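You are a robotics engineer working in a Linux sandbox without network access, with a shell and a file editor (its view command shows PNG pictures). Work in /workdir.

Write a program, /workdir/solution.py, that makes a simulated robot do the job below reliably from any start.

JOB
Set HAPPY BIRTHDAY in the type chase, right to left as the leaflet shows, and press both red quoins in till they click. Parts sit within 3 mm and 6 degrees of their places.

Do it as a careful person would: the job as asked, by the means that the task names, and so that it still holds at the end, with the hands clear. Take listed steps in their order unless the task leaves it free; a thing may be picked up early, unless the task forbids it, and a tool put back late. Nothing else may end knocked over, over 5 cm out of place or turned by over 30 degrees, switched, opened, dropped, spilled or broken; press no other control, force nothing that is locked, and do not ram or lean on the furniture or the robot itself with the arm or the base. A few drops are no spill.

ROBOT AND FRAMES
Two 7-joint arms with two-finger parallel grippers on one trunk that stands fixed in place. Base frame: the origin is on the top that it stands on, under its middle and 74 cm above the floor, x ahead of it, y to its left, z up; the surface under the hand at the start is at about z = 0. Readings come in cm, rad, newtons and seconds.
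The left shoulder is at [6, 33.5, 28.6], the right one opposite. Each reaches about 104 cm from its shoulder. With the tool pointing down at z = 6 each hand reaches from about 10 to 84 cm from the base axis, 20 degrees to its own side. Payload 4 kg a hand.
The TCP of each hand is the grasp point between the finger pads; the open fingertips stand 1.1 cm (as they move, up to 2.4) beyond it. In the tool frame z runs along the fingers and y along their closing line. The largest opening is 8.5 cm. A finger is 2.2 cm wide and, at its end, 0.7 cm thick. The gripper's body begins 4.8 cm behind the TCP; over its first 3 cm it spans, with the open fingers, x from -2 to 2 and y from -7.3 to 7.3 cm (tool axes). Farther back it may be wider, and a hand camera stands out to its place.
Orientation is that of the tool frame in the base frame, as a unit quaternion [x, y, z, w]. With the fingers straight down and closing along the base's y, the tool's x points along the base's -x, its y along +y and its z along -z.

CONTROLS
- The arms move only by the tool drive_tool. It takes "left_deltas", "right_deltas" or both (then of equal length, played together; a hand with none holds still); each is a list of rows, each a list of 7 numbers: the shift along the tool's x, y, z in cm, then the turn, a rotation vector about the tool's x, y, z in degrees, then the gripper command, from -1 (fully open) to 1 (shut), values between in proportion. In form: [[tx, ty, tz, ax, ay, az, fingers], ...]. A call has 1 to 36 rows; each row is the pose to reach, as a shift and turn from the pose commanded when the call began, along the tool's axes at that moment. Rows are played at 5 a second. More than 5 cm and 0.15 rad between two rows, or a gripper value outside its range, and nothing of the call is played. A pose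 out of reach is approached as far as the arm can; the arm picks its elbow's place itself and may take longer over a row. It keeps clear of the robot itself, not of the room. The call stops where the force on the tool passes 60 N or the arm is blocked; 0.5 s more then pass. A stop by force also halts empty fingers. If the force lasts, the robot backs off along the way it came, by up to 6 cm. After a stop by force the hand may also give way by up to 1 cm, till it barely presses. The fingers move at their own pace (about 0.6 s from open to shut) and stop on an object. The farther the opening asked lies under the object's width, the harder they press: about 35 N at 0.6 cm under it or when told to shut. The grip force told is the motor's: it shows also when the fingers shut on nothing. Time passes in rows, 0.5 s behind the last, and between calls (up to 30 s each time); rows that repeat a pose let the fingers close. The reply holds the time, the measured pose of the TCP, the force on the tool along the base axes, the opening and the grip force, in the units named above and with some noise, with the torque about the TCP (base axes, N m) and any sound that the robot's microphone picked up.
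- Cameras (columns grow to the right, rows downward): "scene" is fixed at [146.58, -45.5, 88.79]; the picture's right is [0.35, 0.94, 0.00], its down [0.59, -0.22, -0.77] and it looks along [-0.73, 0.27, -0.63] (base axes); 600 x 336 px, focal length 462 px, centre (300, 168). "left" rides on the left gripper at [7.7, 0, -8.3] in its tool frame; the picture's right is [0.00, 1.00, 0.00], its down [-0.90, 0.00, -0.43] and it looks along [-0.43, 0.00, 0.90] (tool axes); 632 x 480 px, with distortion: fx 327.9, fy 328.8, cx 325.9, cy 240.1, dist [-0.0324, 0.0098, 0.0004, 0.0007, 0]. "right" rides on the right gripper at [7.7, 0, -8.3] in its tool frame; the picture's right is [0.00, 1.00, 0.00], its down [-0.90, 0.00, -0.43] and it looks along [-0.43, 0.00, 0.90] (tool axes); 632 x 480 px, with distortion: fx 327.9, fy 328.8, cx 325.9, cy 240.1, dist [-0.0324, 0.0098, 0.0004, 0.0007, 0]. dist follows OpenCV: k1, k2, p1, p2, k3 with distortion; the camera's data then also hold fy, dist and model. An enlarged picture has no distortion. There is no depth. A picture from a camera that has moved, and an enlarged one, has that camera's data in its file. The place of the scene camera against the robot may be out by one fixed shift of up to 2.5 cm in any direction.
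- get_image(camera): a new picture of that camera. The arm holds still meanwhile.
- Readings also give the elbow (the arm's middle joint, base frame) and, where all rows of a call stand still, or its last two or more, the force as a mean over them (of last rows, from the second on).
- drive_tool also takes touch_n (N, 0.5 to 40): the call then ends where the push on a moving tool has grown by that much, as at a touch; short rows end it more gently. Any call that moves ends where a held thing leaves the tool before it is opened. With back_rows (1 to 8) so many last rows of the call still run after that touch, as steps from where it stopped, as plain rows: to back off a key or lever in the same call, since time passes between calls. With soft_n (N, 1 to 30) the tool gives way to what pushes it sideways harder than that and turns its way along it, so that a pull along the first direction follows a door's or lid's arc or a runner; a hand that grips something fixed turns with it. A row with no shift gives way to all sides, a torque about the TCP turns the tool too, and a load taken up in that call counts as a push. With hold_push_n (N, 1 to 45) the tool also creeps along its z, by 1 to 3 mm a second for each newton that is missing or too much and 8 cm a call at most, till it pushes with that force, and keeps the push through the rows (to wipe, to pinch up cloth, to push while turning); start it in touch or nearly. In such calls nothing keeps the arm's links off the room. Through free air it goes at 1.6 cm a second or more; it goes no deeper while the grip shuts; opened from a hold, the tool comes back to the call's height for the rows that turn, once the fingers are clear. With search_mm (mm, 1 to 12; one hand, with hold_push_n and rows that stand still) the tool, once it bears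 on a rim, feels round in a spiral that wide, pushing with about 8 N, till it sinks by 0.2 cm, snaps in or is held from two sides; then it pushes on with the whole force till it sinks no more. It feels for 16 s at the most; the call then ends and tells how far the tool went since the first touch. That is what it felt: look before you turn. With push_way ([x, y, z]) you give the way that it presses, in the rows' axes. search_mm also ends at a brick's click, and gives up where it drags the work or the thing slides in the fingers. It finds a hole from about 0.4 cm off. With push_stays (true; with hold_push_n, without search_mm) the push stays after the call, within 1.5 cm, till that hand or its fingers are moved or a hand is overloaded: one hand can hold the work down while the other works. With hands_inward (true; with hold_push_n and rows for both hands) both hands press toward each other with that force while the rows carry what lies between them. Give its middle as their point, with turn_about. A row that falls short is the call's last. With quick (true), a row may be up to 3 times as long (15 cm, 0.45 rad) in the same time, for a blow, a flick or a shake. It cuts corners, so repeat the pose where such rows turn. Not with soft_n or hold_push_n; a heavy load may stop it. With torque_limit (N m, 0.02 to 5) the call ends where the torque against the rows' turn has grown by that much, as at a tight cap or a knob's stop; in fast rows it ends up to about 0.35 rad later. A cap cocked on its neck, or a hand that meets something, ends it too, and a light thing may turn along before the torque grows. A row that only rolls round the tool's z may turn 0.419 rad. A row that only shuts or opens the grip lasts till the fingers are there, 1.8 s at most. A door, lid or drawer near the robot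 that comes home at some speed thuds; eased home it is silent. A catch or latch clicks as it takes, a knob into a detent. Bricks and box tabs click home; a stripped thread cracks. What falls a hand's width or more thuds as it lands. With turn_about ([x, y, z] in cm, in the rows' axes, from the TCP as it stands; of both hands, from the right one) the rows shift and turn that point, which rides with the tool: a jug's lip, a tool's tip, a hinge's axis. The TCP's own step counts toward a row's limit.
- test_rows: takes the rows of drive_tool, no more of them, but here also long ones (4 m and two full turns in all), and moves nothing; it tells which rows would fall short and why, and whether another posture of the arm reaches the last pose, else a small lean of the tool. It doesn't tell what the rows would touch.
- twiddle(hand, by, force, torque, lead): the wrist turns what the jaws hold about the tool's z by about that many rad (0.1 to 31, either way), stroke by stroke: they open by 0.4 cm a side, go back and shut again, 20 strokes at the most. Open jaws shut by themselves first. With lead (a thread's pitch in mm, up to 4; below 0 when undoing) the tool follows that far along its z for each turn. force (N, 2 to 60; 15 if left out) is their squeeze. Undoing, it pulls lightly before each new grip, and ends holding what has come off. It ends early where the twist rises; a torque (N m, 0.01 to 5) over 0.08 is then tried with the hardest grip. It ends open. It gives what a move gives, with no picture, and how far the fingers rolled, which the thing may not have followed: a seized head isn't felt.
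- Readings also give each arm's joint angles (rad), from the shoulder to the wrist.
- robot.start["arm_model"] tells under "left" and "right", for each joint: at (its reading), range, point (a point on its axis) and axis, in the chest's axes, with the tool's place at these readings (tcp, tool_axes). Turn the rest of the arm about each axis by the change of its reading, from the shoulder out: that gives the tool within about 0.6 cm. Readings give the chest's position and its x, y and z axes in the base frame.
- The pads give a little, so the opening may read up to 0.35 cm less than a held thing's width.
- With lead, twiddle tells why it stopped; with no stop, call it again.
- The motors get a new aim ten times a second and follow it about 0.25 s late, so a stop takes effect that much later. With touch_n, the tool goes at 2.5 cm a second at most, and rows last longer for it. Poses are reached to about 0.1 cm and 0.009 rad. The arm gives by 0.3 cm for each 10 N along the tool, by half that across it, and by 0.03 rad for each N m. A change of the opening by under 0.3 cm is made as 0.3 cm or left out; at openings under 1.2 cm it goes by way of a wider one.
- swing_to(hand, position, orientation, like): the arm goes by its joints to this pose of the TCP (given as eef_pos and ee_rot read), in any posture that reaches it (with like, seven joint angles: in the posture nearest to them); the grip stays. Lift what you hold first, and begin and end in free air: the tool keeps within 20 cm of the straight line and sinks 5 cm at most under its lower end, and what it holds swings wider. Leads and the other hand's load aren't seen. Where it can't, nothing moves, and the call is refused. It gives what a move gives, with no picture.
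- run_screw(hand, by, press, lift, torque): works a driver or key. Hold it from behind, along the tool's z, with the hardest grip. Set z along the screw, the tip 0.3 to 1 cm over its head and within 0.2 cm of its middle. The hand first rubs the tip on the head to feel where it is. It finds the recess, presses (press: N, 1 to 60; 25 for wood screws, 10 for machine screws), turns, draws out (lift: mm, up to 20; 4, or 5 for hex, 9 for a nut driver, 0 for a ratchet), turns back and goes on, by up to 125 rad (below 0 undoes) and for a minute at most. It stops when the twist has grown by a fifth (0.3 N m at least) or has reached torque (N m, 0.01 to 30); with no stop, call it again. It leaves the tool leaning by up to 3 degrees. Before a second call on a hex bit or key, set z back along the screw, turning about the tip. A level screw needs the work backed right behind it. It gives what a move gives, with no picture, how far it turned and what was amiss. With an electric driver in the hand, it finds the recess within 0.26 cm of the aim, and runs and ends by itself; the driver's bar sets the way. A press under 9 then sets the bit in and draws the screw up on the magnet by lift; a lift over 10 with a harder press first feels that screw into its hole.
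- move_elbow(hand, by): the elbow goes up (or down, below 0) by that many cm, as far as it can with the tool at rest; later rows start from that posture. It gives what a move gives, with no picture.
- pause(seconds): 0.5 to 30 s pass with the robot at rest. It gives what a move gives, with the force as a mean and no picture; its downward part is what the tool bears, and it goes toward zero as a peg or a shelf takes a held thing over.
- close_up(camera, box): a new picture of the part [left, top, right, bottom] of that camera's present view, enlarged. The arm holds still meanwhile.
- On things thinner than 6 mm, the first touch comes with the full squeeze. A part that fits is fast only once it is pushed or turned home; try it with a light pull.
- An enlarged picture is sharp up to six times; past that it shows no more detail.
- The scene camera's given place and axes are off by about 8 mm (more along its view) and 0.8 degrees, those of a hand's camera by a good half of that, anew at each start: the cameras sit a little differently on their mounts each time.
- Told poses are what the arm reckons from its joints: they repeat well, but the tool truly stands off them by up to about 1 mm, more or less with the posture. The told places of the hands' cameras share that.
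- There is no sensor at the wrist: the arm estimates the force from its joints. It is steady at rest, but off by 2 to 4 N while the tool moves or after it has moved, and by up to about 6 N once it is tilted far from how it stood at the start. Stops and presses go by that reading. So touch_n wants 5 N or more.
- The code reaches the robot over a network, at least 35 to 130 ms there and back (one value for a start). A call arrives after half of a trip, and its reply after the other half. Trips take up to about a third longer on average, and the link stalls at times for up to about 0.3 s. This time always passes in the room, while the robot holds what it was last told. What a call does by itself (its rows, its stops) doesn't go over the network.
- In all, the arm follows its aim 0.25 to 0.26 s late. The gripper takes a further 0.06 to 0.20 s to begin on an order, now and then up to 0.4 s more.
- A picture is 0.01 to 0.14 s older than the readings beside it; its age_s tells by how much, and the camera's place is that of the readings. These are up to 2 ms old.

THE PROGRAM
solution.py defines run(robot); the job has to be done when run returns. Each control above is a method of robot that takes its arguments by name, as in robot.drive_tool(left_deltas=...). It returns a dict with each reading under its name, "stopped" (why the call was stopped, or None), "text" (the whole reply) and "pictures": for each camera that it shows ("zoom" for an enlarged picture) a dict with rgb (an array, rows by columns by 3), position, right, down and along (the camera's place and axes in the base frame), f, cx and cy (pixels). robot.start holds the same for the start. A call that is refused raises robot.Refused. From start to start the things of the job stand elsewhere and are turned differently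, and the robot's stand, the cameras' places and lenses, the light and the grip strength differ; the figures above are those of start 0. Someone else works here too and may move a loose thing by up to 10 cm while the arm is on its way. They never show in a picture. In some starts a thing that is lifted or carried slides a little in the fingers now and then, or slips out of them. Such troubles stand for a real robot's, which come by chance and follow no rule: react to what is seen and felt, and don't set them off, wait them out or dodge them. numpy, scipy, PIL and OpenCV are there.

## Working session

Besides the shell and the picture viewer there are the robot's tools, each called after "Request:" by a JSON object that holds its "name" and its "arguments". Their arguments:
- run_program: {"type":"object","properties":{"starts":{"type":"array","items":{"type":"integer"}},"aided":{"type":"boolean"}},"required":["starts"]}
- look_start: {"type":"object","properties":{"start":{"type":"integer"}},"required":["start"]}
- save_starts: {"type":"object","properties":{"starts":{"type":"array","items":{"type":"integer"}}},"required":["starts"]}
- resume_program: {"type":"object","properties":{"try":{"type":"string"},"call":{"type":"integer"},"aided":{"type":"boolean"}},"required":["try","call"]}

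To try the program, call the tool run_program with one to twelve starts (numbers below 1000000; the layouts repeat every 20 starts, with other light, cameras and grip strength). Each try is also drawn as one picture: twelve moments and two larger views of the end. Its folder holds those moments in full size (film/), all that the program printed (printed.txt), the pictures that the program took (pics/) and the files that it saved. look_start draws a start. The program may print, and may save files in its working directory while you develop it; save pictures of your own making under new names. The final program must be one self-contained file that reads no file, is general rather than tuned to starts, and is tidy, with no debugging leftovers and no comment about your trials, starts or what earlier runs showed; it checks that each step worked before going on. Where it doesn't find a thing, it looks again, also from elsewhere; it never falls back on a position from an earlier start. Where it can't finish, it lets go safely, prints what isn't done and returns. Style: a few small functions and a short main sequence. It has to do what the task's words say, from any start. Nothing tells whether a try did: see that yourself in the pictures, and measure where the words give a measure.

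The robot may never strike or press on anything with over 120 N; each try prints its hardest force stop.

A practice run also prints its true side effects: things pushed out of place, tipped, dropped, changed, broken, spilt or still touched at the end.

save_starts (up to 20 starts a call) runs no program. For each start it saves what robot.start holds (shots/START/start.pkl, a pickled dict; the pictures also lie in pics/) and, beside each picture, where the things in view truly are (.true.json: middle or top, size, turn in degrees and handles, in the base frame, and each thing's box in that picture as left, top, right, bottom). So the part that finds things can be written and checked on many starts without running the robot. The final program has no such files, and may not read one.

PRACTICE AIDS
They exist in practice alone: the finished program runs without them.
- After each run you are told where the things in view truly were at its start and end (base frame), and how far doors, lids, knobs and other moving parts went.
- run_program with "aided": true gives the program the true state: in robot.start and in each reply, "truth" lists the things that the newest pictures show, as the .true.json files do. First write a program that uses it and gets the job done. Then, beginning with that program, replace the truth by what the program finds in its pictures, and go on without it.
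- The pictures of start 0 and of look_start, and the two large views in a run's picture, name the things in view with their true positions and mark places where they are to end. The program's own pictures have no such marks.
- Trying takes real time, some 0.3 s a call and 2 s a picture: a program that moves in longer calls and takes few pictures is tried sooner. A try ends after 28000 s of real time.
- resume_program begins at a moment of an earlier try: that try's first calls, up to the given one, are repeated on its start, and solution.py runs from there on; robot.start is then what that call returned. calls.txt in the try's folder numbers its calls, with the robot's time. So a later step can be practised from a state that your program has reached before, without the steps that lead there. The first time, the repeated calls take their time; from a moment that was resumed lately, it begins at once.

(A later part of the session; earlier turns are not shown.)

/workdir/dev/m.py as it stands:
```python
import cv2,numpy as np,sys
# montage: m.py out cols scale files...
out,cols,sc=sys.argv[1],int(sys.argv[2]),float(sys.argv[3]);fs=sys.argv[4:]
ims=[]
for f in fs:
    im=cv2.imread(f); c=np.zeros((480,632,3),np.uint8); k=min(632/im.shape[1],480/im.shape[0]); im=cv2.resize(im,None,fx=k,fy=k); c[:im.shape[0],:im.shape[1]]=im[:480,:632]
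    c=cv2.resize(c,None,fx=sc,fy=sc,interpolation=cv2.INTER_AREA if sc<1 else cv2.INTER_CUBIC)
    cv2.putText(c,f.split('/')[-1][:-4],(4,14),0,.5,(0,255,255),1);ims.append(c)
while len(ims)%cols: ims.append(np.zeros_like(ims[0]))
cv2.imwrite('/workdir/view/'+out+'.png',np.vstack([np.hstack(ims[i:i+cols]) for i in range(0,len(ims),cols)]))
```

```bash
cd /workdir; for s in 1 4 7 10 15 19; do echo "== $s"; cat runs/020_start$s/printed.txt | cut -c1-200 | head -40; done
```

```text
== 1
[  73  104.4    85] TROUBLE the part slipped out of the fingers (on purpose) [49.12 -9.82  9.1 ]
[  75  106.0    86]   TRUTH [('h block', [46.3, -9.6, 2.7], 60.0, 90)]
[ 475  742.5   516] TROUBLE the part slipped out of the fingers (on purpose) [63.63 -3.99  9.16]
[ 477  744.1   517]   TRUTH [('h block', [48.0, -18.0, 0.9], 59.0, 90), ('p block', [63.8, -4.2, 2.6], 103.0, 90), ('h block', [59.7, -3.2, 2.0], 0.0, 0)]
[1252 2243.1  1554] TROUBLE the part slipped out of the fingers (on purpose) [54.44 -3.43  9.07]
[1254 2244.7  1556]   TRUTH [('h block', [48.1, -17.9, 0.9], 59.0, 90), ('a block', [57.7, -3.2, 2.0], 0.0, 0), ('p block', [55.9, -3.2, 2.0], 0.0, 0), ('p block', [52.7, -5.7, 2.6], 125.0, 90)]
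[1782 3266.1  2252] TROUBLE the part slipped out of the fingers (on purpose) [62.19 -8.2   9.06]
[1784 3267.7  2253]   TRUTH [('b block', [61.0, -8.7, 2.4], -7.0, 34)]
[1793 3279.6  2261] TROUBLE the fingers met something on the way down [60.96 -9.4   5.64]
[1802 3291.9  2270] TROUBLE the fingers met something on the way down [60.99 -9.47  5.71]
[1914 3456.1  2405] TROUBLE the part slipped out of the fingers (on purpose) [58.68 -5.55  9.08]
[1916 3457.7  2406]   TRUTH [('a block', [57.8, -3.2, 2.0], 0.0, 0), ('p block', [55.9, -3.2, 2.0], 0.0, 0), ('p block', [54.3, -3.2, 2.0], 0.0, 0), ('b block', [62.2, -8.8, 2.0], 0.0, 0), ('i block',
[1998 3593.7  2496] TROUBLE the part slipped out of the fingers (on purpose) [50.81 -9.38  9.06]
[2000 3595.3  2497]   TRUTH []
[2041 3657.9  2541] TROUBLE the part slipped out of the fingers (on purpose) [55.3  -8.77  9.06]
[2043 3659.6  2542]   TRUTH [('h block', [55.9, -8.8, 2.0], 0.0, 0), ('r block', [59.4, -8.8, 2.0], 0.0, 0), ('t block', [57.7, -8.8, 2.0], 0.0, 0), ('d block', [48.4, -11.1, 3.0], 172.0, 90)]
[2111 3776.5  2676] TROUBLE no way was found to take the A [53.75 -8.86  9.28]
[2117 3813.3  2738] TROUBLE no way was found to take the A [59.59 -8.61 17.01]
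[2122 3848.0  2803] TROUBLE no way was found to take the A [59.7  -8.62 17.02]
[2127 3883.0  2872] TROUBLE no way was found to take the A [59.65 -8.56 17.01]
[2132 3917.8  2943] TROUBLE no way was found to take the A [59.68 -8.62 17.02]
[2137 3952.7  3015] TROUBLE no way was found to take the A [59.63 -8.51 17.02]
[2142 3987.6  3085] TROUBLE no way was found to take the A [59.63 -8.52 17.  ]
[2147 4022.8  3154] TROUBLE no way was found to take the A [59.7  -8.58 17.01]
[2152 4057.5  3220] TROUBLE no way was found to take the A [59.7  -8.59 17.05]
[2157 4092.3  3286] TROUBLE no way was found to take the A [59.61 -8.54 16.95]
[2162 4127.1  3354] TROUBLE no way was found to take the A [59.66 -8.57 17.03]
Not done: no way was found to take the A
[2162 4127.1  3354] END [6, 6] 1
== 4
[ 165  256.7   196] TROUBLE the part slipped out of the fingers (on purpose) [32.67 -7.22  9.06]
[ 167  258.2   197]   TRUTH [('p block', [31.8, -9.2, 2.0], -91.0, 0), ('p block', [31.8, -10.9, 2.0], -90.0, 0), ('y block', [32.1, -5.9, 2.3], 170.0, 90)]
[ 602  977.2   695] TROUBLE the B couldn't be taken upright [ 40.04 -22.01   8.4 ]
[ 844 1343.7   998] TROUBLE the B couldn't be taken upright [ 39.98 -22.03   8.36]
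[1085 1708.7  1300] TROUBLE the B couldn't be taken upright [ 40.02 -21.99   8.38]
[1326 2071.5  1590] TROUBLE the B couldn't be taken upright [ 39.99 -21.99   8.34]
[1567 2432.8  1875] TROUBLE the B couldn't be taken upright [ 39.95 -21.98   8.35]
[1809 2792.6  2148] TROUBLE the B couldn't be taken upright [ 39.97 -22.03   8.36]
[2051 3154.7  2456] TROUBLE the B couldn't be taken upright [ 40.   -22.01   8.36]
[2293 3518.2  2737] TROUBLE the B couldn't be taken upright [ 39.97 -21.99   8.41]
[2534 3880.6  3041] TROUBLE the B couldn't be taken upright [ 40.06 -22.01   8.43]
[2776 4241.0  3351] TROUBLE the B couldn't be taken upright [ 40.07 -21.99   8.38]
[3018 4603.5  3657] TROUBLE the B couldn't be taken upright [ 40.02 -22.03   8.39]
Not done: the B couldn't be taken upright
[3018 4603.5  3657] END [6, 0] 1
== 7
[  66  101.2    81] TROUBLE the part slipped out of the fingers [59.48 -3.51  9.13]
[  68  102.7    82]   TRUTH [('h block', [57.7, -3.2, 2.6], 27.0, 72)]
[ 451  789.9   533] TROUBLE the part slipped out of the fingers (on purpose) [57.02 -3.59  9.07]
[ 453  791.5   534]   TRUTH [('h block', [55.8, -17.8, 1.2], 45.0, 90), ('h block', [59.7, -3.2, 2.0], 0.0, 0), ('a block', [56.8, -3.3, 2.4], 2.0, 38)]
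[ 463  804.7   544] TROUBLE the fingers met something on the way down [57.05 -3.82  5.42]
[ 473  818.2   553] TROUBLE the fingers met something on the way down [57.02 -4.03  5.51]
[ 483  832.0   564] TROUBLE the fingers met something on the way down [57.69 -3.87  5.72]
[ 493  846.0   574] TROUBLE the fingers met something on the way down [56.36 -4.01  5.86]
[ 503  859.8   584] TROUBLE the fingers met something on the way down [56.47 -3.9   5.69]
[ 677 1177.0   803] TROUBLE the part slipped out of the fingers [ 55.98 -17.99   7.63]
[ 679 1178.6   805]   TRUTH [('h block', [52.6, -15.9, 0.9], 51.0, 90), ('a block', [56.8, -3.3, 2.4], 0.0, 38)]
[ 692 1195.7   818] TROUBLE the fingers met something on the way down [57.01 -4.    5.33]
[ 702 1210.2   829] TROUBLE the fingers met something on the way down [56.95 -3.86  5.21]
[ 714 1226.0   840] TROUBLE the part slipped out of the fingers [56.63 -3.44  5.73]
[ 716 1227.6   841]   TRUTH [('h block', [52.9, -16.7, 0.9], 62.0, 90), ('h block', [59.7, -3.2, 2.0], 0.0, 0), ('a block', [49.1, -27.0, 1.0], 144.0, 90)]
[ 888 1513.2  1049] TROUBLE the part slipped out of the fingers [ 50.06 -26.01   4.47]
[ 890 1514.7  1050]   TRUTH [('a block', [51.0, -24.5, 1.0], 135.0, 90)]
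Not done: the part slipped out of the fingers
[ 890 1514.7  1050] END [1, 0] 0
== 10
[  68   93.7    77] TROUBLE the part slipped out of the fingers (on purpose) [ 47.38 -10.54   9.06]
[  70   95.2    78]   TRUTH [('h block', [47.9, -9.0, 2.5], -23.0, 69)]
[ 253  425.9   304] TROUBLE the part slipped out of the fingers (on purpose) [56.11 -3.13  9.09]
[ 255  427.5   305]   TRUTH [('h block', [59.7, -3.2, 2.0], 0.0, 0), ('p block', [54.8, 4.1, 0.8], -22.0, 90), ('a block', [57.8, -3.2, 2.0], 0.0, 0)]
[2797 5345.1  3559] TROUBLE no P was found [47.97  5.98  8.33]
[5316 9862.6  6666] TROUBLE no P was found [47.98  6.01  8.44]
[7836 14346.3  9547] TROUBLE no P was found [47.98  6.    8.39]
[10352 18802.3 12504] TROUBLE no P was found [47.99  6.    8.36]
[12802 23036.0 15294] TROUBLE no P was found [47.98  5.99  8.36]
[15254 27241.0 18361] TROUBLE no P was found [48.    6.05  8.34]
[17711 31466.0 21478] TROUBLE no P was found [47.98  6.06  8.33]
[20173 35694.3 24297] TROUBLE no P was found [48.01  6.01  8.39]
[22624 39884.6 27696] TROUBLE no P was found [47.97  5.98  8.35]
== 15
[  89  118.4    96] TROUBLE the part slipped out of the fingers [29.94 12.22  8.55]
[  91  120.0    98]   TRUTH [('a block', [27.4, 12.6, 1.2], -4.0, 0)]
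[ 133  175.2   140] TROUBLE the part slipped out of the fingers (on purpose) [55.38 -0.63  9.15]
[ 135  176.8   141]   TRUTH [('p block', [58.6, -6.1, 2.6], 162.0, 90), ('d block', [55.6, 3.3, 1.2], 38.0, 0), ('a block', [57.8, -3.2, 2.0], 0.0, 0)]
[ 151  194.6   155] TROUBLE the part wasn't gripped squarely [58.74 -6.17  5.74]
[ 234  350.1   263] TROUBLE the part slipped out of the fingers [ 61.55 -13.95   8.55]
[ 236  351.7   264]   TRUTH [('p block', [59.9, -14.4, 1.2], -174.0, 0)]
[ 300  440.1   331] TROUBLE the part slipped out of the fingers (on purpose) [ 60.09 -11.57   9.11]
[ 302  441.7   332]   TRUTH []
[ 343  501.3   379] TROUBLE the part slipped out of the fingers (on purpose) [51.09 -2.14  9.12]
[ 345  502.9   380]   TRUTH [('p block', [54.3, -3.2, 2.0], 0.0, 0), ('p block', [55.9, -3.2, 2.0], 0.0, 0), ('y block', [51.2, 4.1, 1.2], -130.0, 90)]
[ 551  839.2   615] TROUBLE the part slipped out of the fingers [43.86  5.93  7.7 ]
[ 553  840.8   617]   TRUTH [('y block', [43.6, 5.4, 1.2], -128.0, 90)]
[ 903 1376.2  1017] TROUBLE the part slipped out of the fingers (on purpose) [52.4  -2.03  9.11]
[ 905 1377.8  1018]   TRUTH [('p block', [54.2, -3.2, 2.0], -1.0, 0), ('p block', [55.9, -3.2, 2.0], 0.0, 0), ('y block', [52.4, -3.2, 2.0], -1.0, 0), ('y block', [43.9, 6.0, 1.2], -136.0, 90), ('red 
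[1184 1785.9  1316] TROUBLE the quoin couldn't be taken upright [38.23  3.6   8.19]
[1387 2094.5  1533] TROUBLE the part slipped out of the fingers [38.19  4.03  8.2 ]
[1389 2096.1  1535]   TRUTH [('y block', [44.0, 6.0, 1.2], -135.0, 90), ('red quoin', [38.1, 7.4, 1.2], 17.0, 90)]
[1686 2522.6  1844] TROUBLE the quoin couldn't be taken upright [38.74  8.22  7.98]
[1711 2559.8  1869] TROUBLE the part slipped out of the fingers [44.11  5.9   7.65]
[1713 2561.4  1871]   TRUTH [('y block', [44.3, 5.7, 1.2], -134.0, 90), ('red quoin', [37.8, 7.9, 1.2], 15.0, 90)]
[2109 3153.6  2281] TROUBLE the quoin couldn't be taken upright [37.84  8.41  8.23]
[2368 3529.1  2543] TROUBLE the quoin couldn't be taken upright [38.39  8.12  8.19]
[2636 3919.4  2824] TROUBLE the quoin couldn't be taken upright [38.22  5.3   7.95]
[2719 4049.4  2920] TROUBLE the part slipped out of the fingers [43.86  7.89  7.64]
[2721 4051.0  2922]   TRUTH [('y block', [43.9, 7.9, 1.2], -138.0, 90), ('red quoin', [38.0, 6.0, 1.2], 14.0, 90)]
[3120 4635.8  3373] TROUBLE the quoin couldn't be taken upright [37.92  4.44  8.18]
[3354 4984.5  3635] TROUBLE the part slipped out of the fingers [38.2   4.38  8.2 ]
[3356 4986.1  3636]   TRUTH [('y block', [44.0, 7.9, 1.2], -135.0, 90), ('red quoin', [38.2, 4.2, 1.2], 12.0, 90)]
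Not done: the part slipped out of the fingers
[3356 4986.1  3636] END [5, 0] 0
== 19
[  69  100.7    79] TROUBLE the part slipped out of the fingers (on purpose) [49.59  1.2   9.08]
[  71  102.3    81]   TRUTH [('h block', [48.3, 4.2, 2.7], 102.0, 90)]
[ 177  288.8   202] TROUBLE the part wasn't gripped squarely [49.94 -6.01  2.9 ]
[ 326  501.4   347] TROUBLE the part slipped out of the fingers [57.97 -9.99  8.38]
[ 328  503.0   349]   TRUTH [('h block', [57.5, -7.8, 0.9], 2.0, 90)]
[ 708 1093.4   780] TROUBLE the part slipped out of the fingers (on purpose) [47.13  1.04  9.16]
[ 710 1095.0   782]   TRUTH [('h block', [50.3, 3.2, 2.0], 180.0, 0), ('p block', [52.9, -7.7, 0.8], 16.0, 90), ('h block', [58.0, -9.9, 0.9], 0.0, 90)]
[1297 2041.8  1457] TROUBLE the part slipped out of the fingers [51.98 -7.97  6.59]
[1299 2043.3  1459]   TRUTH [('p block', [56.6, -7.2, 1.2], 169.0, 0), ('h block', [58.1, -9.9, 0.9], 0.0, 90)]
[1518 2376.6  1696] TROUBLE the part slipped out of the fingers [50.   -6.01  4.23]
[1520 2378.2  1697]   TRUTH [('h block', [50.2, -5.8, 0.9], 2.0, 90)]
[1935 3003.9  2123] TROUBLE the part slipped out of the fingers (on purpose) [47.4  10.02  9.11]
[1937 3005.5  2124]   TRUTH [('b block', [47.0, 10.0, 3.0], -180.0, 0), ('h block', [50.0, -6.0, 0.9], 0.0, 90)]
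[1947 3017.8  2132] TROUBLE the fingers met something on the way down [47.09 10.46  6.47]
[2147 3349.2  2403] TROUBLE no way was found to take the I [48.02  8.65  9.36]
[2308 3623.2  2594] TROUBLE no way was found to take the I [49.98 -5.98  8.38]
[2620 4129.7  2970] TROUBLE no way was found to take the I [50.01 -6.01  8.35]
[2932 4638.0  3363] TROUBLE no way was found to take the I [49.98 -6.01  8.39]
[3244 5146.6  3760] TROUBLE no way was found to take the I [49.97 -6.    8.35]
[3556 5664.1  4151] TROUBLE no way was found to take the I [50.02 -6.06  8.4 ]
[3868 6178.5  4550] TROUBLE no way was found to take the I [49.97 -6.02  8.39]
[4180 6696.5  4939] TROUBLE no way was found to take the I [50.   -5.97  8.36]
[4492 7215.2  5340] TROUBLE no way was found to take the I [49.98 -6.    8.38]
[4804 7729.6  5749] TROUBLE no way was found to take the I [50.01 -6.    8.39]
[5116 8245.2  6154] TROUBLE no way was found to take the I [50.01 -6.    8.35]
Not done: no way was found to take the I
[5116 8245.2  6154] END [6, 1] 1
```

```bash
cd /workdir; sed -n 1,420p runs/020_start1/log.txt | grep -v "  swing \|read_block" | cut -c1-200 | sed -n 60,200p
```

```text
[  79  110.9    89] < stray_at None[46.25 -9.6  59.04]b1.8m1.00 None[46.25 -9.6  59.04]b1.8m1.00[2.37 2.65] TRUE [('h block', [46.3, -9.6, 2.7], 60.0, 90)]
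[  81  114.8    92]     drive r [46.25 -9.6   9.15] at [-0.    0.02  0.  ] F [-0.6  0.4  0.8] gap 4.6  
[  81  114.8    92] < hover_over (G(right tw90 ln0 sh0.00 pl1.2 fetch) None[46.25 -9.6  59.04]b0.8m1.00) 
[  82  115.9    92]     drive r [46.25 -9.6   9.15] at [-0.    0.02  0.  ] F [-0.6  0.4  0.9] gap 3.59  
[  83  116.9    93]     drive r [46.25 -9.6   6.35] at [ 0.03 -0.01 -0.02] F [0.8 1.  1.1] gap 3.59  
[  84  118.7    94]     drive r [46.25 -9.6   4.35] at [-0.04 -0.   -0.05] F [ 0.3 -0.4  1.5] gap 3.59  t7
[  85  119.9    95]     drive r [46.25 -9.6   4.35] at [-0.03  0.01 -0.02] F [ 0.4 -0.5  1.6] gap 2.3  
[  86  121.1    96]     drive r [46.25 -9.6   9.15] at [-0.   -0.04  0.01] F [ 1.   1.  -0.1] gap 2.3  
[  86  121.1    96] > put_down 
[  88  123.3    98]     drive r [ 48.   -18.     6.55] at [ 0.01 -0.02  0.03] F [0.2 0.  0.5] gap 2.3  
[  89  126.1   100]     drive r [ 48.   -18.     2.55] at [-0.01  0.03 -0.04] F [0.4 1.  1.3] gap 2.3  t6
[  90  127.5   101]     drive r [ 48.   -18.     2.55] at [-0.02  0.03 -0.03] F [0.4 1.  1.4] gap 3.71  
[  91  128.8   102]     drive r [ 48.   -18.     8.35] at [ 0.05 -0.01  0.07] F [0.8 0.9 0.4] gap 3.71  
[  91  128.8   102] > aim_camera  [ 48.   -18.     1.03] 26
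[  93  132.0   103]     drive r [ 42.77 -18.    17.01] at [ 0.03 -0.01 -0.05] F [0.5 1.6 0.5] gap 8.5  
[  95  132.0   105] < stray_at None[ 48.06 -18.04  59.04]b0.0m1.00 None[ 48.06 -18.04  59.04]b0.0m1.00[2.4  2.65] TRUE [('h block', [48.1, -18.0, 0.9], 59.0, 90)]
[  95  132.0   105] > aim_camera  [ 48.06 -18.04   1.03] 22
[  97  136.6   107] < wood_on_side 1.00 
[  97  136.6   107] > aim_camera  [ 48.06 -18.04   1.03] 22
[  99  140.1   110] < wood_on_side 1.00 
[  99  140.1   110] > aim_camera  [ 48.06 -18.04   1.03] 22
[ 101  143.9   112] < wood_on_side 1.00 
[ 101  143.9   112] > aim_camera  [ 48.06 -18.04   1.03] 22
[ 103  147.2   114] < wood_on_side 1.00 
[ 105  152.8   118]     drive r [ 48.06 -18.04   7.65] at [ 0.01  0.03 -0.03] F [0.1 0.6 0.4] gap 4.84  
[ 105  152.8   118] < hover_over (G(right tw180 ln0 sh0.00 pl1.2 fetch) None[ 48.06 -18.04  59.04]b-0.7m1.00) 
[ 106  153.9   118]     drive r [ 48.06 -18.04   7.65] at [ 0.01  0.03 -0.04] F [0.2 0.5 0.1] gap 3.82  
[ 107  154.9   119]     drive r [ 48.06 -18.04   4.85] at [-0.03 -0.01 -0.01] F [0.4 0.8 1.9] gap 3.82  
[ 108  156.5   120]     drive r [ 48.06 -18.04   2.85] at [-0.   -0.01  0.  ] F [0.7 0.  1.2] gap 3.82  t7
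[ 109  157.5   120]     drive r [ 48.06 -18.04   2.85] at [-0.   -0.01  0.  ] F [ 0.6 -0.1  1.5] gap 2.42  
[ 110  158.7   121]     drive r [ 48.06 -18.04   7.65] at [ 0.02 -0.01  0.09] F [ 0.   0.  -1.7] gap 2.42  
[ 110  158.7   121] > put_down 
[ 112  160.4   123]     drive r [ 48.   -18.     6.55] at [0.   0.04 0.02] F [-0.5 -0.1  0.8] gap 2.42  
[ 113  163.6   125]     drive r [ 48.   -18.     2.55] at [0.03 0.04 0.3 ] F [ 1.3 -0.1  1.4] gap 2.42 TOUCH t6
[ 114  164.6   126]     drive r [ 48.   -18.     2.85] at [ 0.03  0.04 -0.01] F [1.6 0.  1. ] gap 3.78  
[ 115  165.8   127]     drive r [ 48.   -18.     8.35] at [-0.01 -0.03  0.04] F [ 1.7  0.4 -0.9] gap 3.78  
[ 115  165.8   127] > aim_camera  [ 48.   -18.    -5.25] 26
[ 117  169.1   128]     drive r [ 43.47 -20.62  17.01] at [ 0.04 -0.   -0.01] F [0.1 0.7 0.2] gap 8.46  
[ 119  169.1   130] < stray_at None[ 48.08 -17.95  59.04]b0.0m1.00 None[ 48.08 -17.95  59.04]b0.0m1.00[2.41 2.66] TRUE [('h block', [48.1, -17.9, 0.9], 59.0, 90)]
[ 119  169.1   130] > aim_camera  [ 48.08 -17.95   1.03] 22
[ 121  175.5   133] < wood_on_side 1.00 
[ 121  175.5   133] > aim_camera  [ 48.08 -17.95   1.03] 22
[ 123  179.2   136] < wood_on_side 1.00 
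[ 123  179.2   136] > aim_camera  [ 48.08 -17.95   1.03] 22
[ 125  183.0   138] < wood_on_side 1.00 
[ 125  183.0   138] > aim_camera  [ 48.08 -17.95   1.03] 22
[ 127  186.4   140] < wood_on_side 1.00 
[ 129  192.0   144]     drive r [ 48.08 -17.95   7.65] at [-0.02 -0.03 -0.01] F [-1.3  0.9  0.4] gap 4.88  
[ 129  192.0   144] < hover_over (G(right tw180 ln0 sh0.00 pl1.2 fetch) None[ 48.08 -17.95  59.04]b-0.7m1.00) 
[ 130  193.0   144]     drive r [ 48.08 -17.95   7.65] at [-0.02 -0.03 -0.01] F [-1.4  0.9  0.4] gap 3.86  
[ 131  194.2   145]     drive r [ 48.08 -17.95   4.85] at [-0.03  0.02 -0.03] F [-0.4  0.1  1.1] gap 3.86  
[ 132  195.8   146]     drive r [ 48.08 -17.95   2.85] at [ 0.01 -0.05 -0.01] F [0.4 0.2 1.6] gap 3.86  t7
[ 133  197.0   147]     drive r [ 48.08 -17.95   2.85] at [ 0.04 -0.02  0.  ] F [0.7 0.1 1.5] gap 2.42  
[ 134  198.2   148]     drive r [ 48.08 -17.95   7.65] at [0.01 0.   0.05] F [ 0.1  0.1 -0.1] gap 2.42  
[ 134  198.2   148] > put_down 
[ 136  199.9   150]     drive r [ 48.   -18.     6.55] at [-0.01 -0.04  0.02] F [0.8 0.8 1.2] gap 2.42  
[ 137  203.0   153]     drive r [ 48.   -18.     2.55] at [ 0.01 -0.01  0.29] F [0.3 0.8 2.5] gap 2.42 TOUCH t6
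[ 138  204.0   153]     drive r [ 48.   -18.     2.84] at [ 0.01 -0.01 -0.01] F [0.3 0.9 2. ] gap 3.78  
[ 139  205.2   154]     drive r [ 48.   -18.     8.35] at [-0.04 -0.02  0.  ] F [0.9 1.2 0. ] gap 3.78  
[ 139  205.2   154] > aim_camera  [ 48.   -18.    -5.25] 26
[ 141  208.4   156]     drive r [ 43.47 -20.62  17.01] at [ 0.04 -0.01  0.01] F [ 0.7  0.8 -0.7] gap 8.5  
[ 143  208.4   157] < stray_at None[ 48.05 -18.08  59.04]b0.0m1.00 None[ 48.05 -18.08  59.04]b0.0m1.00[2.4  2.66] TRUE [('h block', [48.0, -18.0, 0.9], 59.0, 90)]
[ 143  208.4   157] > aim_camera  [ 48.05 -18.08   1.03] 22
[ 145  215.1   161] < wood_on_side 1.00 
[ 145  215.1   161] > aim_camera  [ 48.05 -18.08   1.03] 22
[ 147  218.6   163] < wood_on_side 1.00 
[ 147  218.6   163] > aim_camera  [ 48.05 -18.08   1.03] 22
[ 149  222.4   165] < wood_on_side 1.00 
[ 149  222.4   165] > aim_camera  [ 48.05 -18.08   1.03] 22
[ 151  225.7   167] < wood_on_side 1.00 
[ 153  231.4   171]     drive r [ 48.05 -18.08   7.65] at [-0.02 -0.01  0.04] F [0.1 0.3 0.6] gap 4.88  
[ 153  231.4   171] < hover_over (G(right tw180 ln0 sh0.00 pl1.2 fetch) None[ 48.05 -18.08  59.04]b-0.7m1.00) 
[ 154  232.4   171]     drive r [ 48.05 -18.08   7.65] at [-0.02 -0.01  0.03] F [0.2 0.2 0.6] gap 3.94  
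[ 155  233.4   172]     drive r [ 48.05 -18.08   4.85] at [-0.02 -0.01 -0.06] F [1.1 0.5 1.4] gap 3.94  
[ 156  235.1   173]     drive r [ 48.05 -18.08   2.85] at [-0.02  0.01 -0.05] F [1.  0.7 1.5] gap 3.86  t7
[ 157  236.3   174]     drive r [ 48.05 -18.08   2.85] at [-0.02  0.02 -0.03] F [1.  0.7 1.3] gap 2.42  
[ 158  237.5   175]     drive r [ 48.05 -18.08   7.65] at [ 0.01 -0.04  0.02] F [ 0.7 -0.3 -0.8] gap 2.42  
[ 158  237.5   175] > put_down 
[ 160  239.2   176]     drive r [ 48.   -18.     6.55] at [-0.05  0.   -0.01] F [-0.4  0.9  0.6] gap 2.42  
[ 161  242.4   179]     drive r [ 48.   -18.     2.55] at [0.06 0.   0.29] F [0.3 0.6 1.4] gap 2.42 TOUCH t6
[ 162  243.4   179]     drive r [ 48.   -18.     2.84] at [ 0.06  0.   -0.01] F [0.2 0.6 0.9] gap 3.78  
[ 163  244.6   180]     drive r [ 48.   -18.     8.35] at [-0.06  0.02 -0.01] F [-0.1  0.3 -0.8] gap 3.78  
[ 163  244.6   180] > aim_camera  [ 48.   -18.    -5.25] 26
[ 165  247.9   182]     drive r [ 43.47 -20.62  17.01] at [ 0.01 -0.01  0.  ] F [-0.2  0.3 -1.1] gap 8.5  
[ 167  247.9   183] < stray_at None[ 48.08 -18.03  59.04]b0.0m1.00 None[ 48.08 -18.03  59.04]b0.0m1.00[2.41 2.68] TRUE [('h block', [48.1, -18.0, 0.9], 59.0, 90)]
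[ 167  247.9   183] > aim_camera  [ 48.08 -18.03   1.03] 22
[ 169  254.3   187] < wood_on_side 1.00 
[ 169  254.3   187] > aim_camera  [ 48.08 -18.03   1.03] 22
[ 171  257.8   189] < wood_on_side 1.00 
[ 171  257.8   189] > aim_camera  [ 48.08 -18.03   1.03] 22
[ 173  261.6   191] < wood_on_side 1.00 
[ 173  261.6   191] > aim_camera  [ 48.08 -18.03   1.03] 22
[ 175  264.9   193] < wood_on_side 1.00 
[ 177  270.5   197]     drive r [ 48.08 -18.03   7.65] at [-0.02  0.03 -0.04] F [0.2 0.5 0.2] gap 4.84  
[ 177  270.5   197] < hover_over (G(right tw180 ln0 sh0.00 pl1.2 fetch) None[ 48.08 -18.03  59.04]b-0.7m1.00) 
[ 178  271.7   197]     drive r [ 48.08 -18.03   7.65] at [-0.03  0.03 -0.04] F [0.2 0.5 0.2] gap 3.82  
[ 179  273.0   198]     drive r [ 48.08 -18.03   4.85] at [0.01 0.03 0.01] F [0.8 0.8 1.1] gap 3.82  
[ 180  274.6   199]     drive r [ 48.08 -18.03   2.85] at [ 0.02  0.02 -0.04] F [-0.6  0.3  1.3] gap 3.82  t7
[ 181  275.8   200]     drive r [ 48.08 -18.03   2.85] at [ 0.02  0.01 -0.04] F [-0.7  0.3  1.6] gap 2.42  
[ 182  277.0   201]     drive r [ 48.08 -18.03   7.65] at [-0.   -0.03 -0.02] F [-0.1  0.1 -0.9] gap 2.42  
[ 182  277.0   201] > put_down 
[ 184  278.7   202]     drive r [ 48.   -18.     6.55] at [-0.03  0.    0.01] F [ 0.5 -0.1  0.4] gap 2.42  
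[ 185  281.9   205]     drive r [ 48.   -18.     2.55] at [-0.02 -0.01  0.28] F [ 0.3 -0.3  1. ] gap 2.42 TOUCH t6
[ 186  282.9   205]     drive r [ 48.   -18.     2.83] at [-0.02 -0.01 -0.01] F [ 0.5 -0.2  0.6] gap 3.78  
[ 187  284.1   206]     drive r [ 48.   -18.     8.35] at [ 0.01  0.01 -0.01] F [-0.6  1.3 -0.6] gap 3.78  
[ 187  284.1   206] > aim_camera  [ 48.   -18.    -5.25] 26
[ 189  287.6   208]     drive r [ 43.47 -20.62  17.01] at [-0.04  0.04  0.02] F [0.9 1.2 0.2] gap 8.46  
[ 191  287.6   209] < stray_at None[ 48.02 -18.04  59.04]b0.0m1.00 None[ 48.02 -18.04  59.04]b0.0m1.00[2.43 2.68] TRUE [('h block', [48.0, -18.0, 0.9], 59.0, 90)]
[ 191  287.6   209] > aim_camera  [ 48.02 -18.04   1.03] 22
[ 193  294.0   213] < wood_on_side 1.00 
[ 193  294.0   213] > aim_camera  [ 48.02 -18.04   1.03] 22
[ 195  297.5   215] < wood_on_side 1.00 
[ 195  297.5   215] > aim_camera  [ 48.02 -18.04   1.03] 22
[ 197  301.3   217] < wood_on_side 1.00 
[ 197  301.3   217] > aim_camera  [ 48.02 -18.04   1.03] 22
[ 199  304.6   219] < wood_on_side 1.00 
[ 201  310.2   223]     drive r [ 48.02 -18.04   7.65] at [-0.02 -0.04 -0.01] F [0.5 0.5 0.3] gap 4.88  
[ 201  310.2   223] < hover_over (G(right tw180 ln0 sh0.00 pl1.2 fetch) None[ 48.02 -18.04  59.04]b-0.7m1.00) 
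[ 202  311.3   223]     drive r [ 48.02 -18.04   7.65] at [-0.01 -0.04 -0.01] F [0.6 0.5 0.4] gap 3.86  
[ 203  312.3   224]     drive r [ 48.02 -18.04   4.85] at [-0.02 -0.   -0.02] F [0.3 1.2 1.3] gap 3.86  
[ 204  313.9   224]     drive r [ 48.02 -18.04   2.85] at [ 0.03 -0.01 -0.03] F [1.6 0.1 0.9] gap 3.86  t7
[ 205  315.1   225]     drive r [ 48.02 -18.04   2.85] at [ 0.02 -0.02 -0.04] F [ 1.5 -0.1  1.2] gap 2.42  
[ 206  316.4   226]     drive r [ 48.02 -18.04   7.65] at [-0.02 -0.02  0.01] F [ 0.1  0.  -1. ] gap 2.42  
[ 206  316.4   226] > put_down 
[ 208  318.1   228]     drive r [ 48.   -18.     6.55] at [-0.04  0.   -0.02] F [0.3 0.9 0.7] gap 2.42  
[ 209  321.2   230]     drive r [ 48.   -18.     2.55] at [0.03 0.01 0.28] F [0.6 0.7 1.5] gap 2.42 TOUCH t6
[ 210  322.4   231]     drive r [ 48.   -18.     2.83] at [ 0.03  0.01 -0.01] F [0.7 0.9 1. ] gap 3.78  
[ 211  323.6   232]     drive r [ 48.   -18.     8.35] at [0.01 0.   0.08] F [ 1.3  0.3 -1.1] gap 3.78  
[ 211  323.6   232] > aim_camera  [ 48.   -18.    -5.25] 26
[ 213  327.1   233]     drive r [ 43.47 -20.62  17.01] at [-0.03 -0.01  0.01] F [ 0.   1.8 -0.1] gap 8.5  
[ 215  327.1   235] < stray_at None[ 48.07 -18.    59.04]b0.0m1.00 None[ 48.07 -18.    59.04]b0.0m1.00[2.41 2.68] TRUE [('h block', [48.1, -17.9, 0.9], 59.0, 90)]
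[ 215  327.1   235] > aim_camera  [ 48.07 -18.     1.03] 22
[ 217  333.4   238] < wood_on_side 1.00 
[ 217  333.4   238] > aim_camera  [ 48.07 -18.     1.03] 22
[ 219  337.0   240] < wood_on_side 1.00 
[ 219  337.0   240] > aim_camera  [ 48.07 -18.     1.03] 22
[ 221  340.8   242] < wood_on_side 1.00 
[ 221  340.8   242] > aim_camera  [ 48.07 -18.     1.03] 22
[ 223  344.1   245] < wood_on_side 1.00 
[ 225  349.7   248]     drive r [ 48.07 -18.     7.65] at [ 0.01  0.05 -0.05] F [-0.3 -0.1 -0.4] gap 4.91  
[ 225  349.7   248] < hover_over (G(right tw180 ln0 sh0.00 pl1.2 fetch) None[ 48.07 -18.    59.04]b-0.7m1.00) 
```

```bash
cd /workdir; ls runs/020_start1 | head -30; ls runs/020_start1/pics | head -80 | tr '\n' ' '; sed -n 90,110p runs/020_start1/calls.txt | cut -c1-200
```

```text
calls.txt
film
film.png
log.txt
pics
printed.txt
solution.py
state1252.pkl
state1782.pkl
state1793.pkl
state1802.pkl
state1914.pkl
state1998.pkl
state2041.pkl
state2111.pkl
state2117.pkl
state2122.pkl
state2127.pkl
state2132.pkl
state2137.pkl
state2142.pkl
state2147.pkl
state2152.pkl
state2157.pkl
state2162.pkl
state475.pkl
state73.pkl
000_left.json 000_left.png 000_right.json 000_right.png 000_scene.json 000_scene.png 005_right.json 005_right.png 007_left.json 007_left.png 009_right.json 009_right.png 012_left.json 012_left.png 016_left.json 016_left.png 018_left.json 018_left.png 021_left.json 021_left.png 023_left.json 023_left.png 027_right.json 027_right.png 029_right.json 029_right.png 032_right.json 032_right.png 034_right.json 034_right.png 036_right.json 036_right.png 037_zoom.json 037_zoom.png 039_zoom.json 039_zoom.png 040_zoom.json 040_zoom.png 041_zoom.json 041_zoom.png 043_right.json 043_right.png 044_zoom.json 044_zoom.png 047_right.json 047_right.png 048_zoom.json 048_zoom.png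 049_zoom.json 049_zoom.png 050_zoom.json 050_zoom.png 052_right.json 052_right.png 053_zoom.json 053_zoom.png 054_zoom.json 054_zoom.png 056_zoom.json 056_zoom.png 058_right.json 058_right.png 059_zoom.json 059_zoom.png 062_right.json 062_right.png 063_zoom.json 063_zoom.png 064_zoom.json 064_zoom.png 065_zoom.json 065_zoom.png 066_zoom.json 066_zoom.png 068_right.json 068_right.png 069_zoom.json 069_zoom.png 073_right.json 073_right.png 90 127.5 s drive_tool
91 128.8 s drive_tool
92 130.8 s swing_to
93 132.0 s drive_tool
94 132.1 s get_image
95 132.3 s close_up
96 136.6 s swing_to
97 136.7 s get_image
98 140.1 s swing_to
99 140.2 s get_image
100 143.9 s swing_to
101 144.0 s get_image
102 147.2 s swing_to
103 147.3 s get_image
104 151.6 s swing_to
105 152.8 s drive_tool
106 153.9 s drive_tool
107 154.9 s drive_tool
108 156.5 s drive_tool
109 157.5 s drive_tool
110 158.7 s drive_tool
```

```bash
cd /workdir; p=runs/020_start1/pics; python3 dev/m.py a 3 0.8 $p/094_right.png $p/095_zoom.png $p/097_right.png $p/099_right.png $p/101_right.png $p/103_right.png
```

```text
[ WARN:0@0.038] global loadsave.cpp:275 findDecoder imread_('runs/020_start1/pics/094_right.png'): can't open/read file: check file path/integrity
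Traceback (most recent call last):
  File "/workdir/dev/m.py", line 6, in <module>
    im=cv2.imread(f); c=np.zeros((480,632,3),np.uint8); k=min(632/im.shape[1],480/im.shape[0]); im=cv2.resize(im,None,fx=k,fy=k); c[:im.shape[0],:im.shape[1]]=im[:480,:632]
                                                                  ^^^^^^^^
AttributeError: 'NoneType' object has no attribute 'shape'
```

View /workdir/view/a.png

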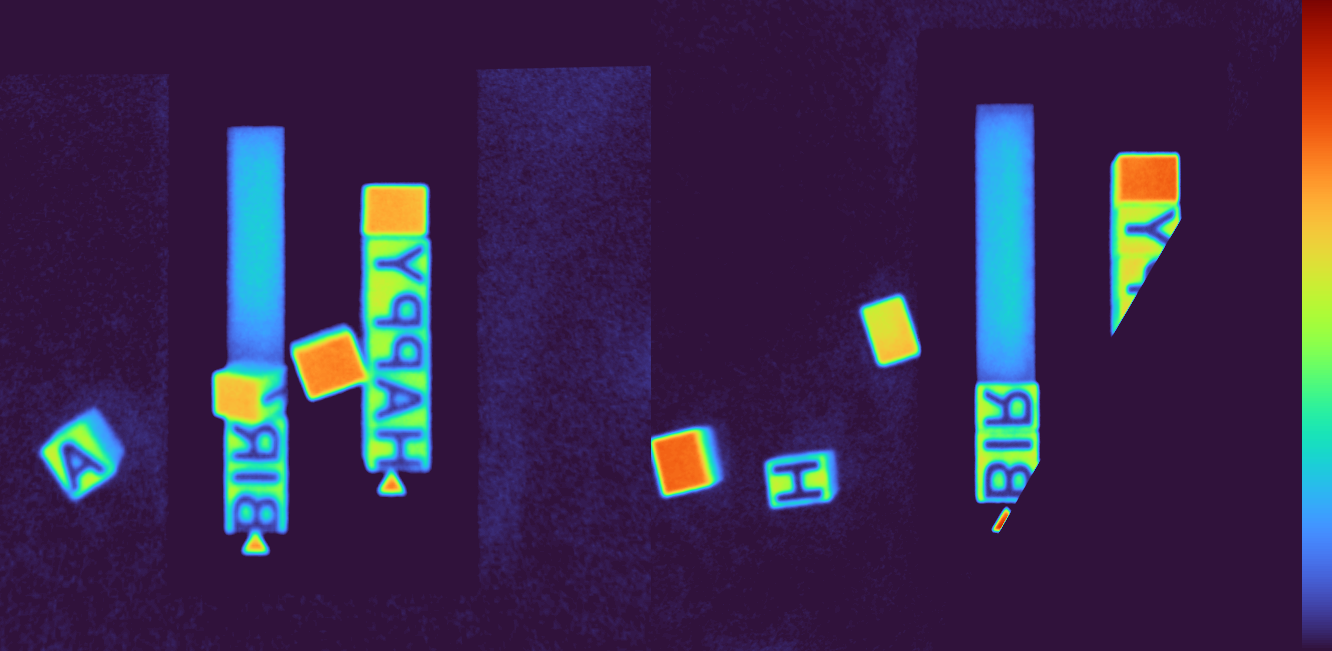

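```bash
cd /workdir; ls runs/020_start1/pics | grep png | sort -n | sed -n 38,70p | tr '\n' ' '; head -100 runs/020_start1/calls.txt | grep -c test_rows
```

```text
068_right.png 069_zoom.png 073_right.png 074_zoom.png 089_scene.png 093_right.png 111_right.png 112_zoom.png 115_right.png 117_right.png 120_right.png 122_right.png 140_right.png 141_zoom.png 143_right.png 146_right.png 148_right.png 150_right.png 167_right.png 168_zoom.png 171_right.png 173_right.png 175_right.png 177_right.png 194_right.png 195_zoom.png 197_right.png 200_right.png 202_right.png 204_right.png 221_right.png 222_zoom.png 224_right.png 2
```

```bash
cd /workdir; p=runs/020_start1/pics; python3 dev/m.py a 3 0.8 $p/111_right.png $p/112_zoom.png $p/115_right.png $p/117_right.png $p/120_right.png $p/122_right.png
```

```text
(no output)
```

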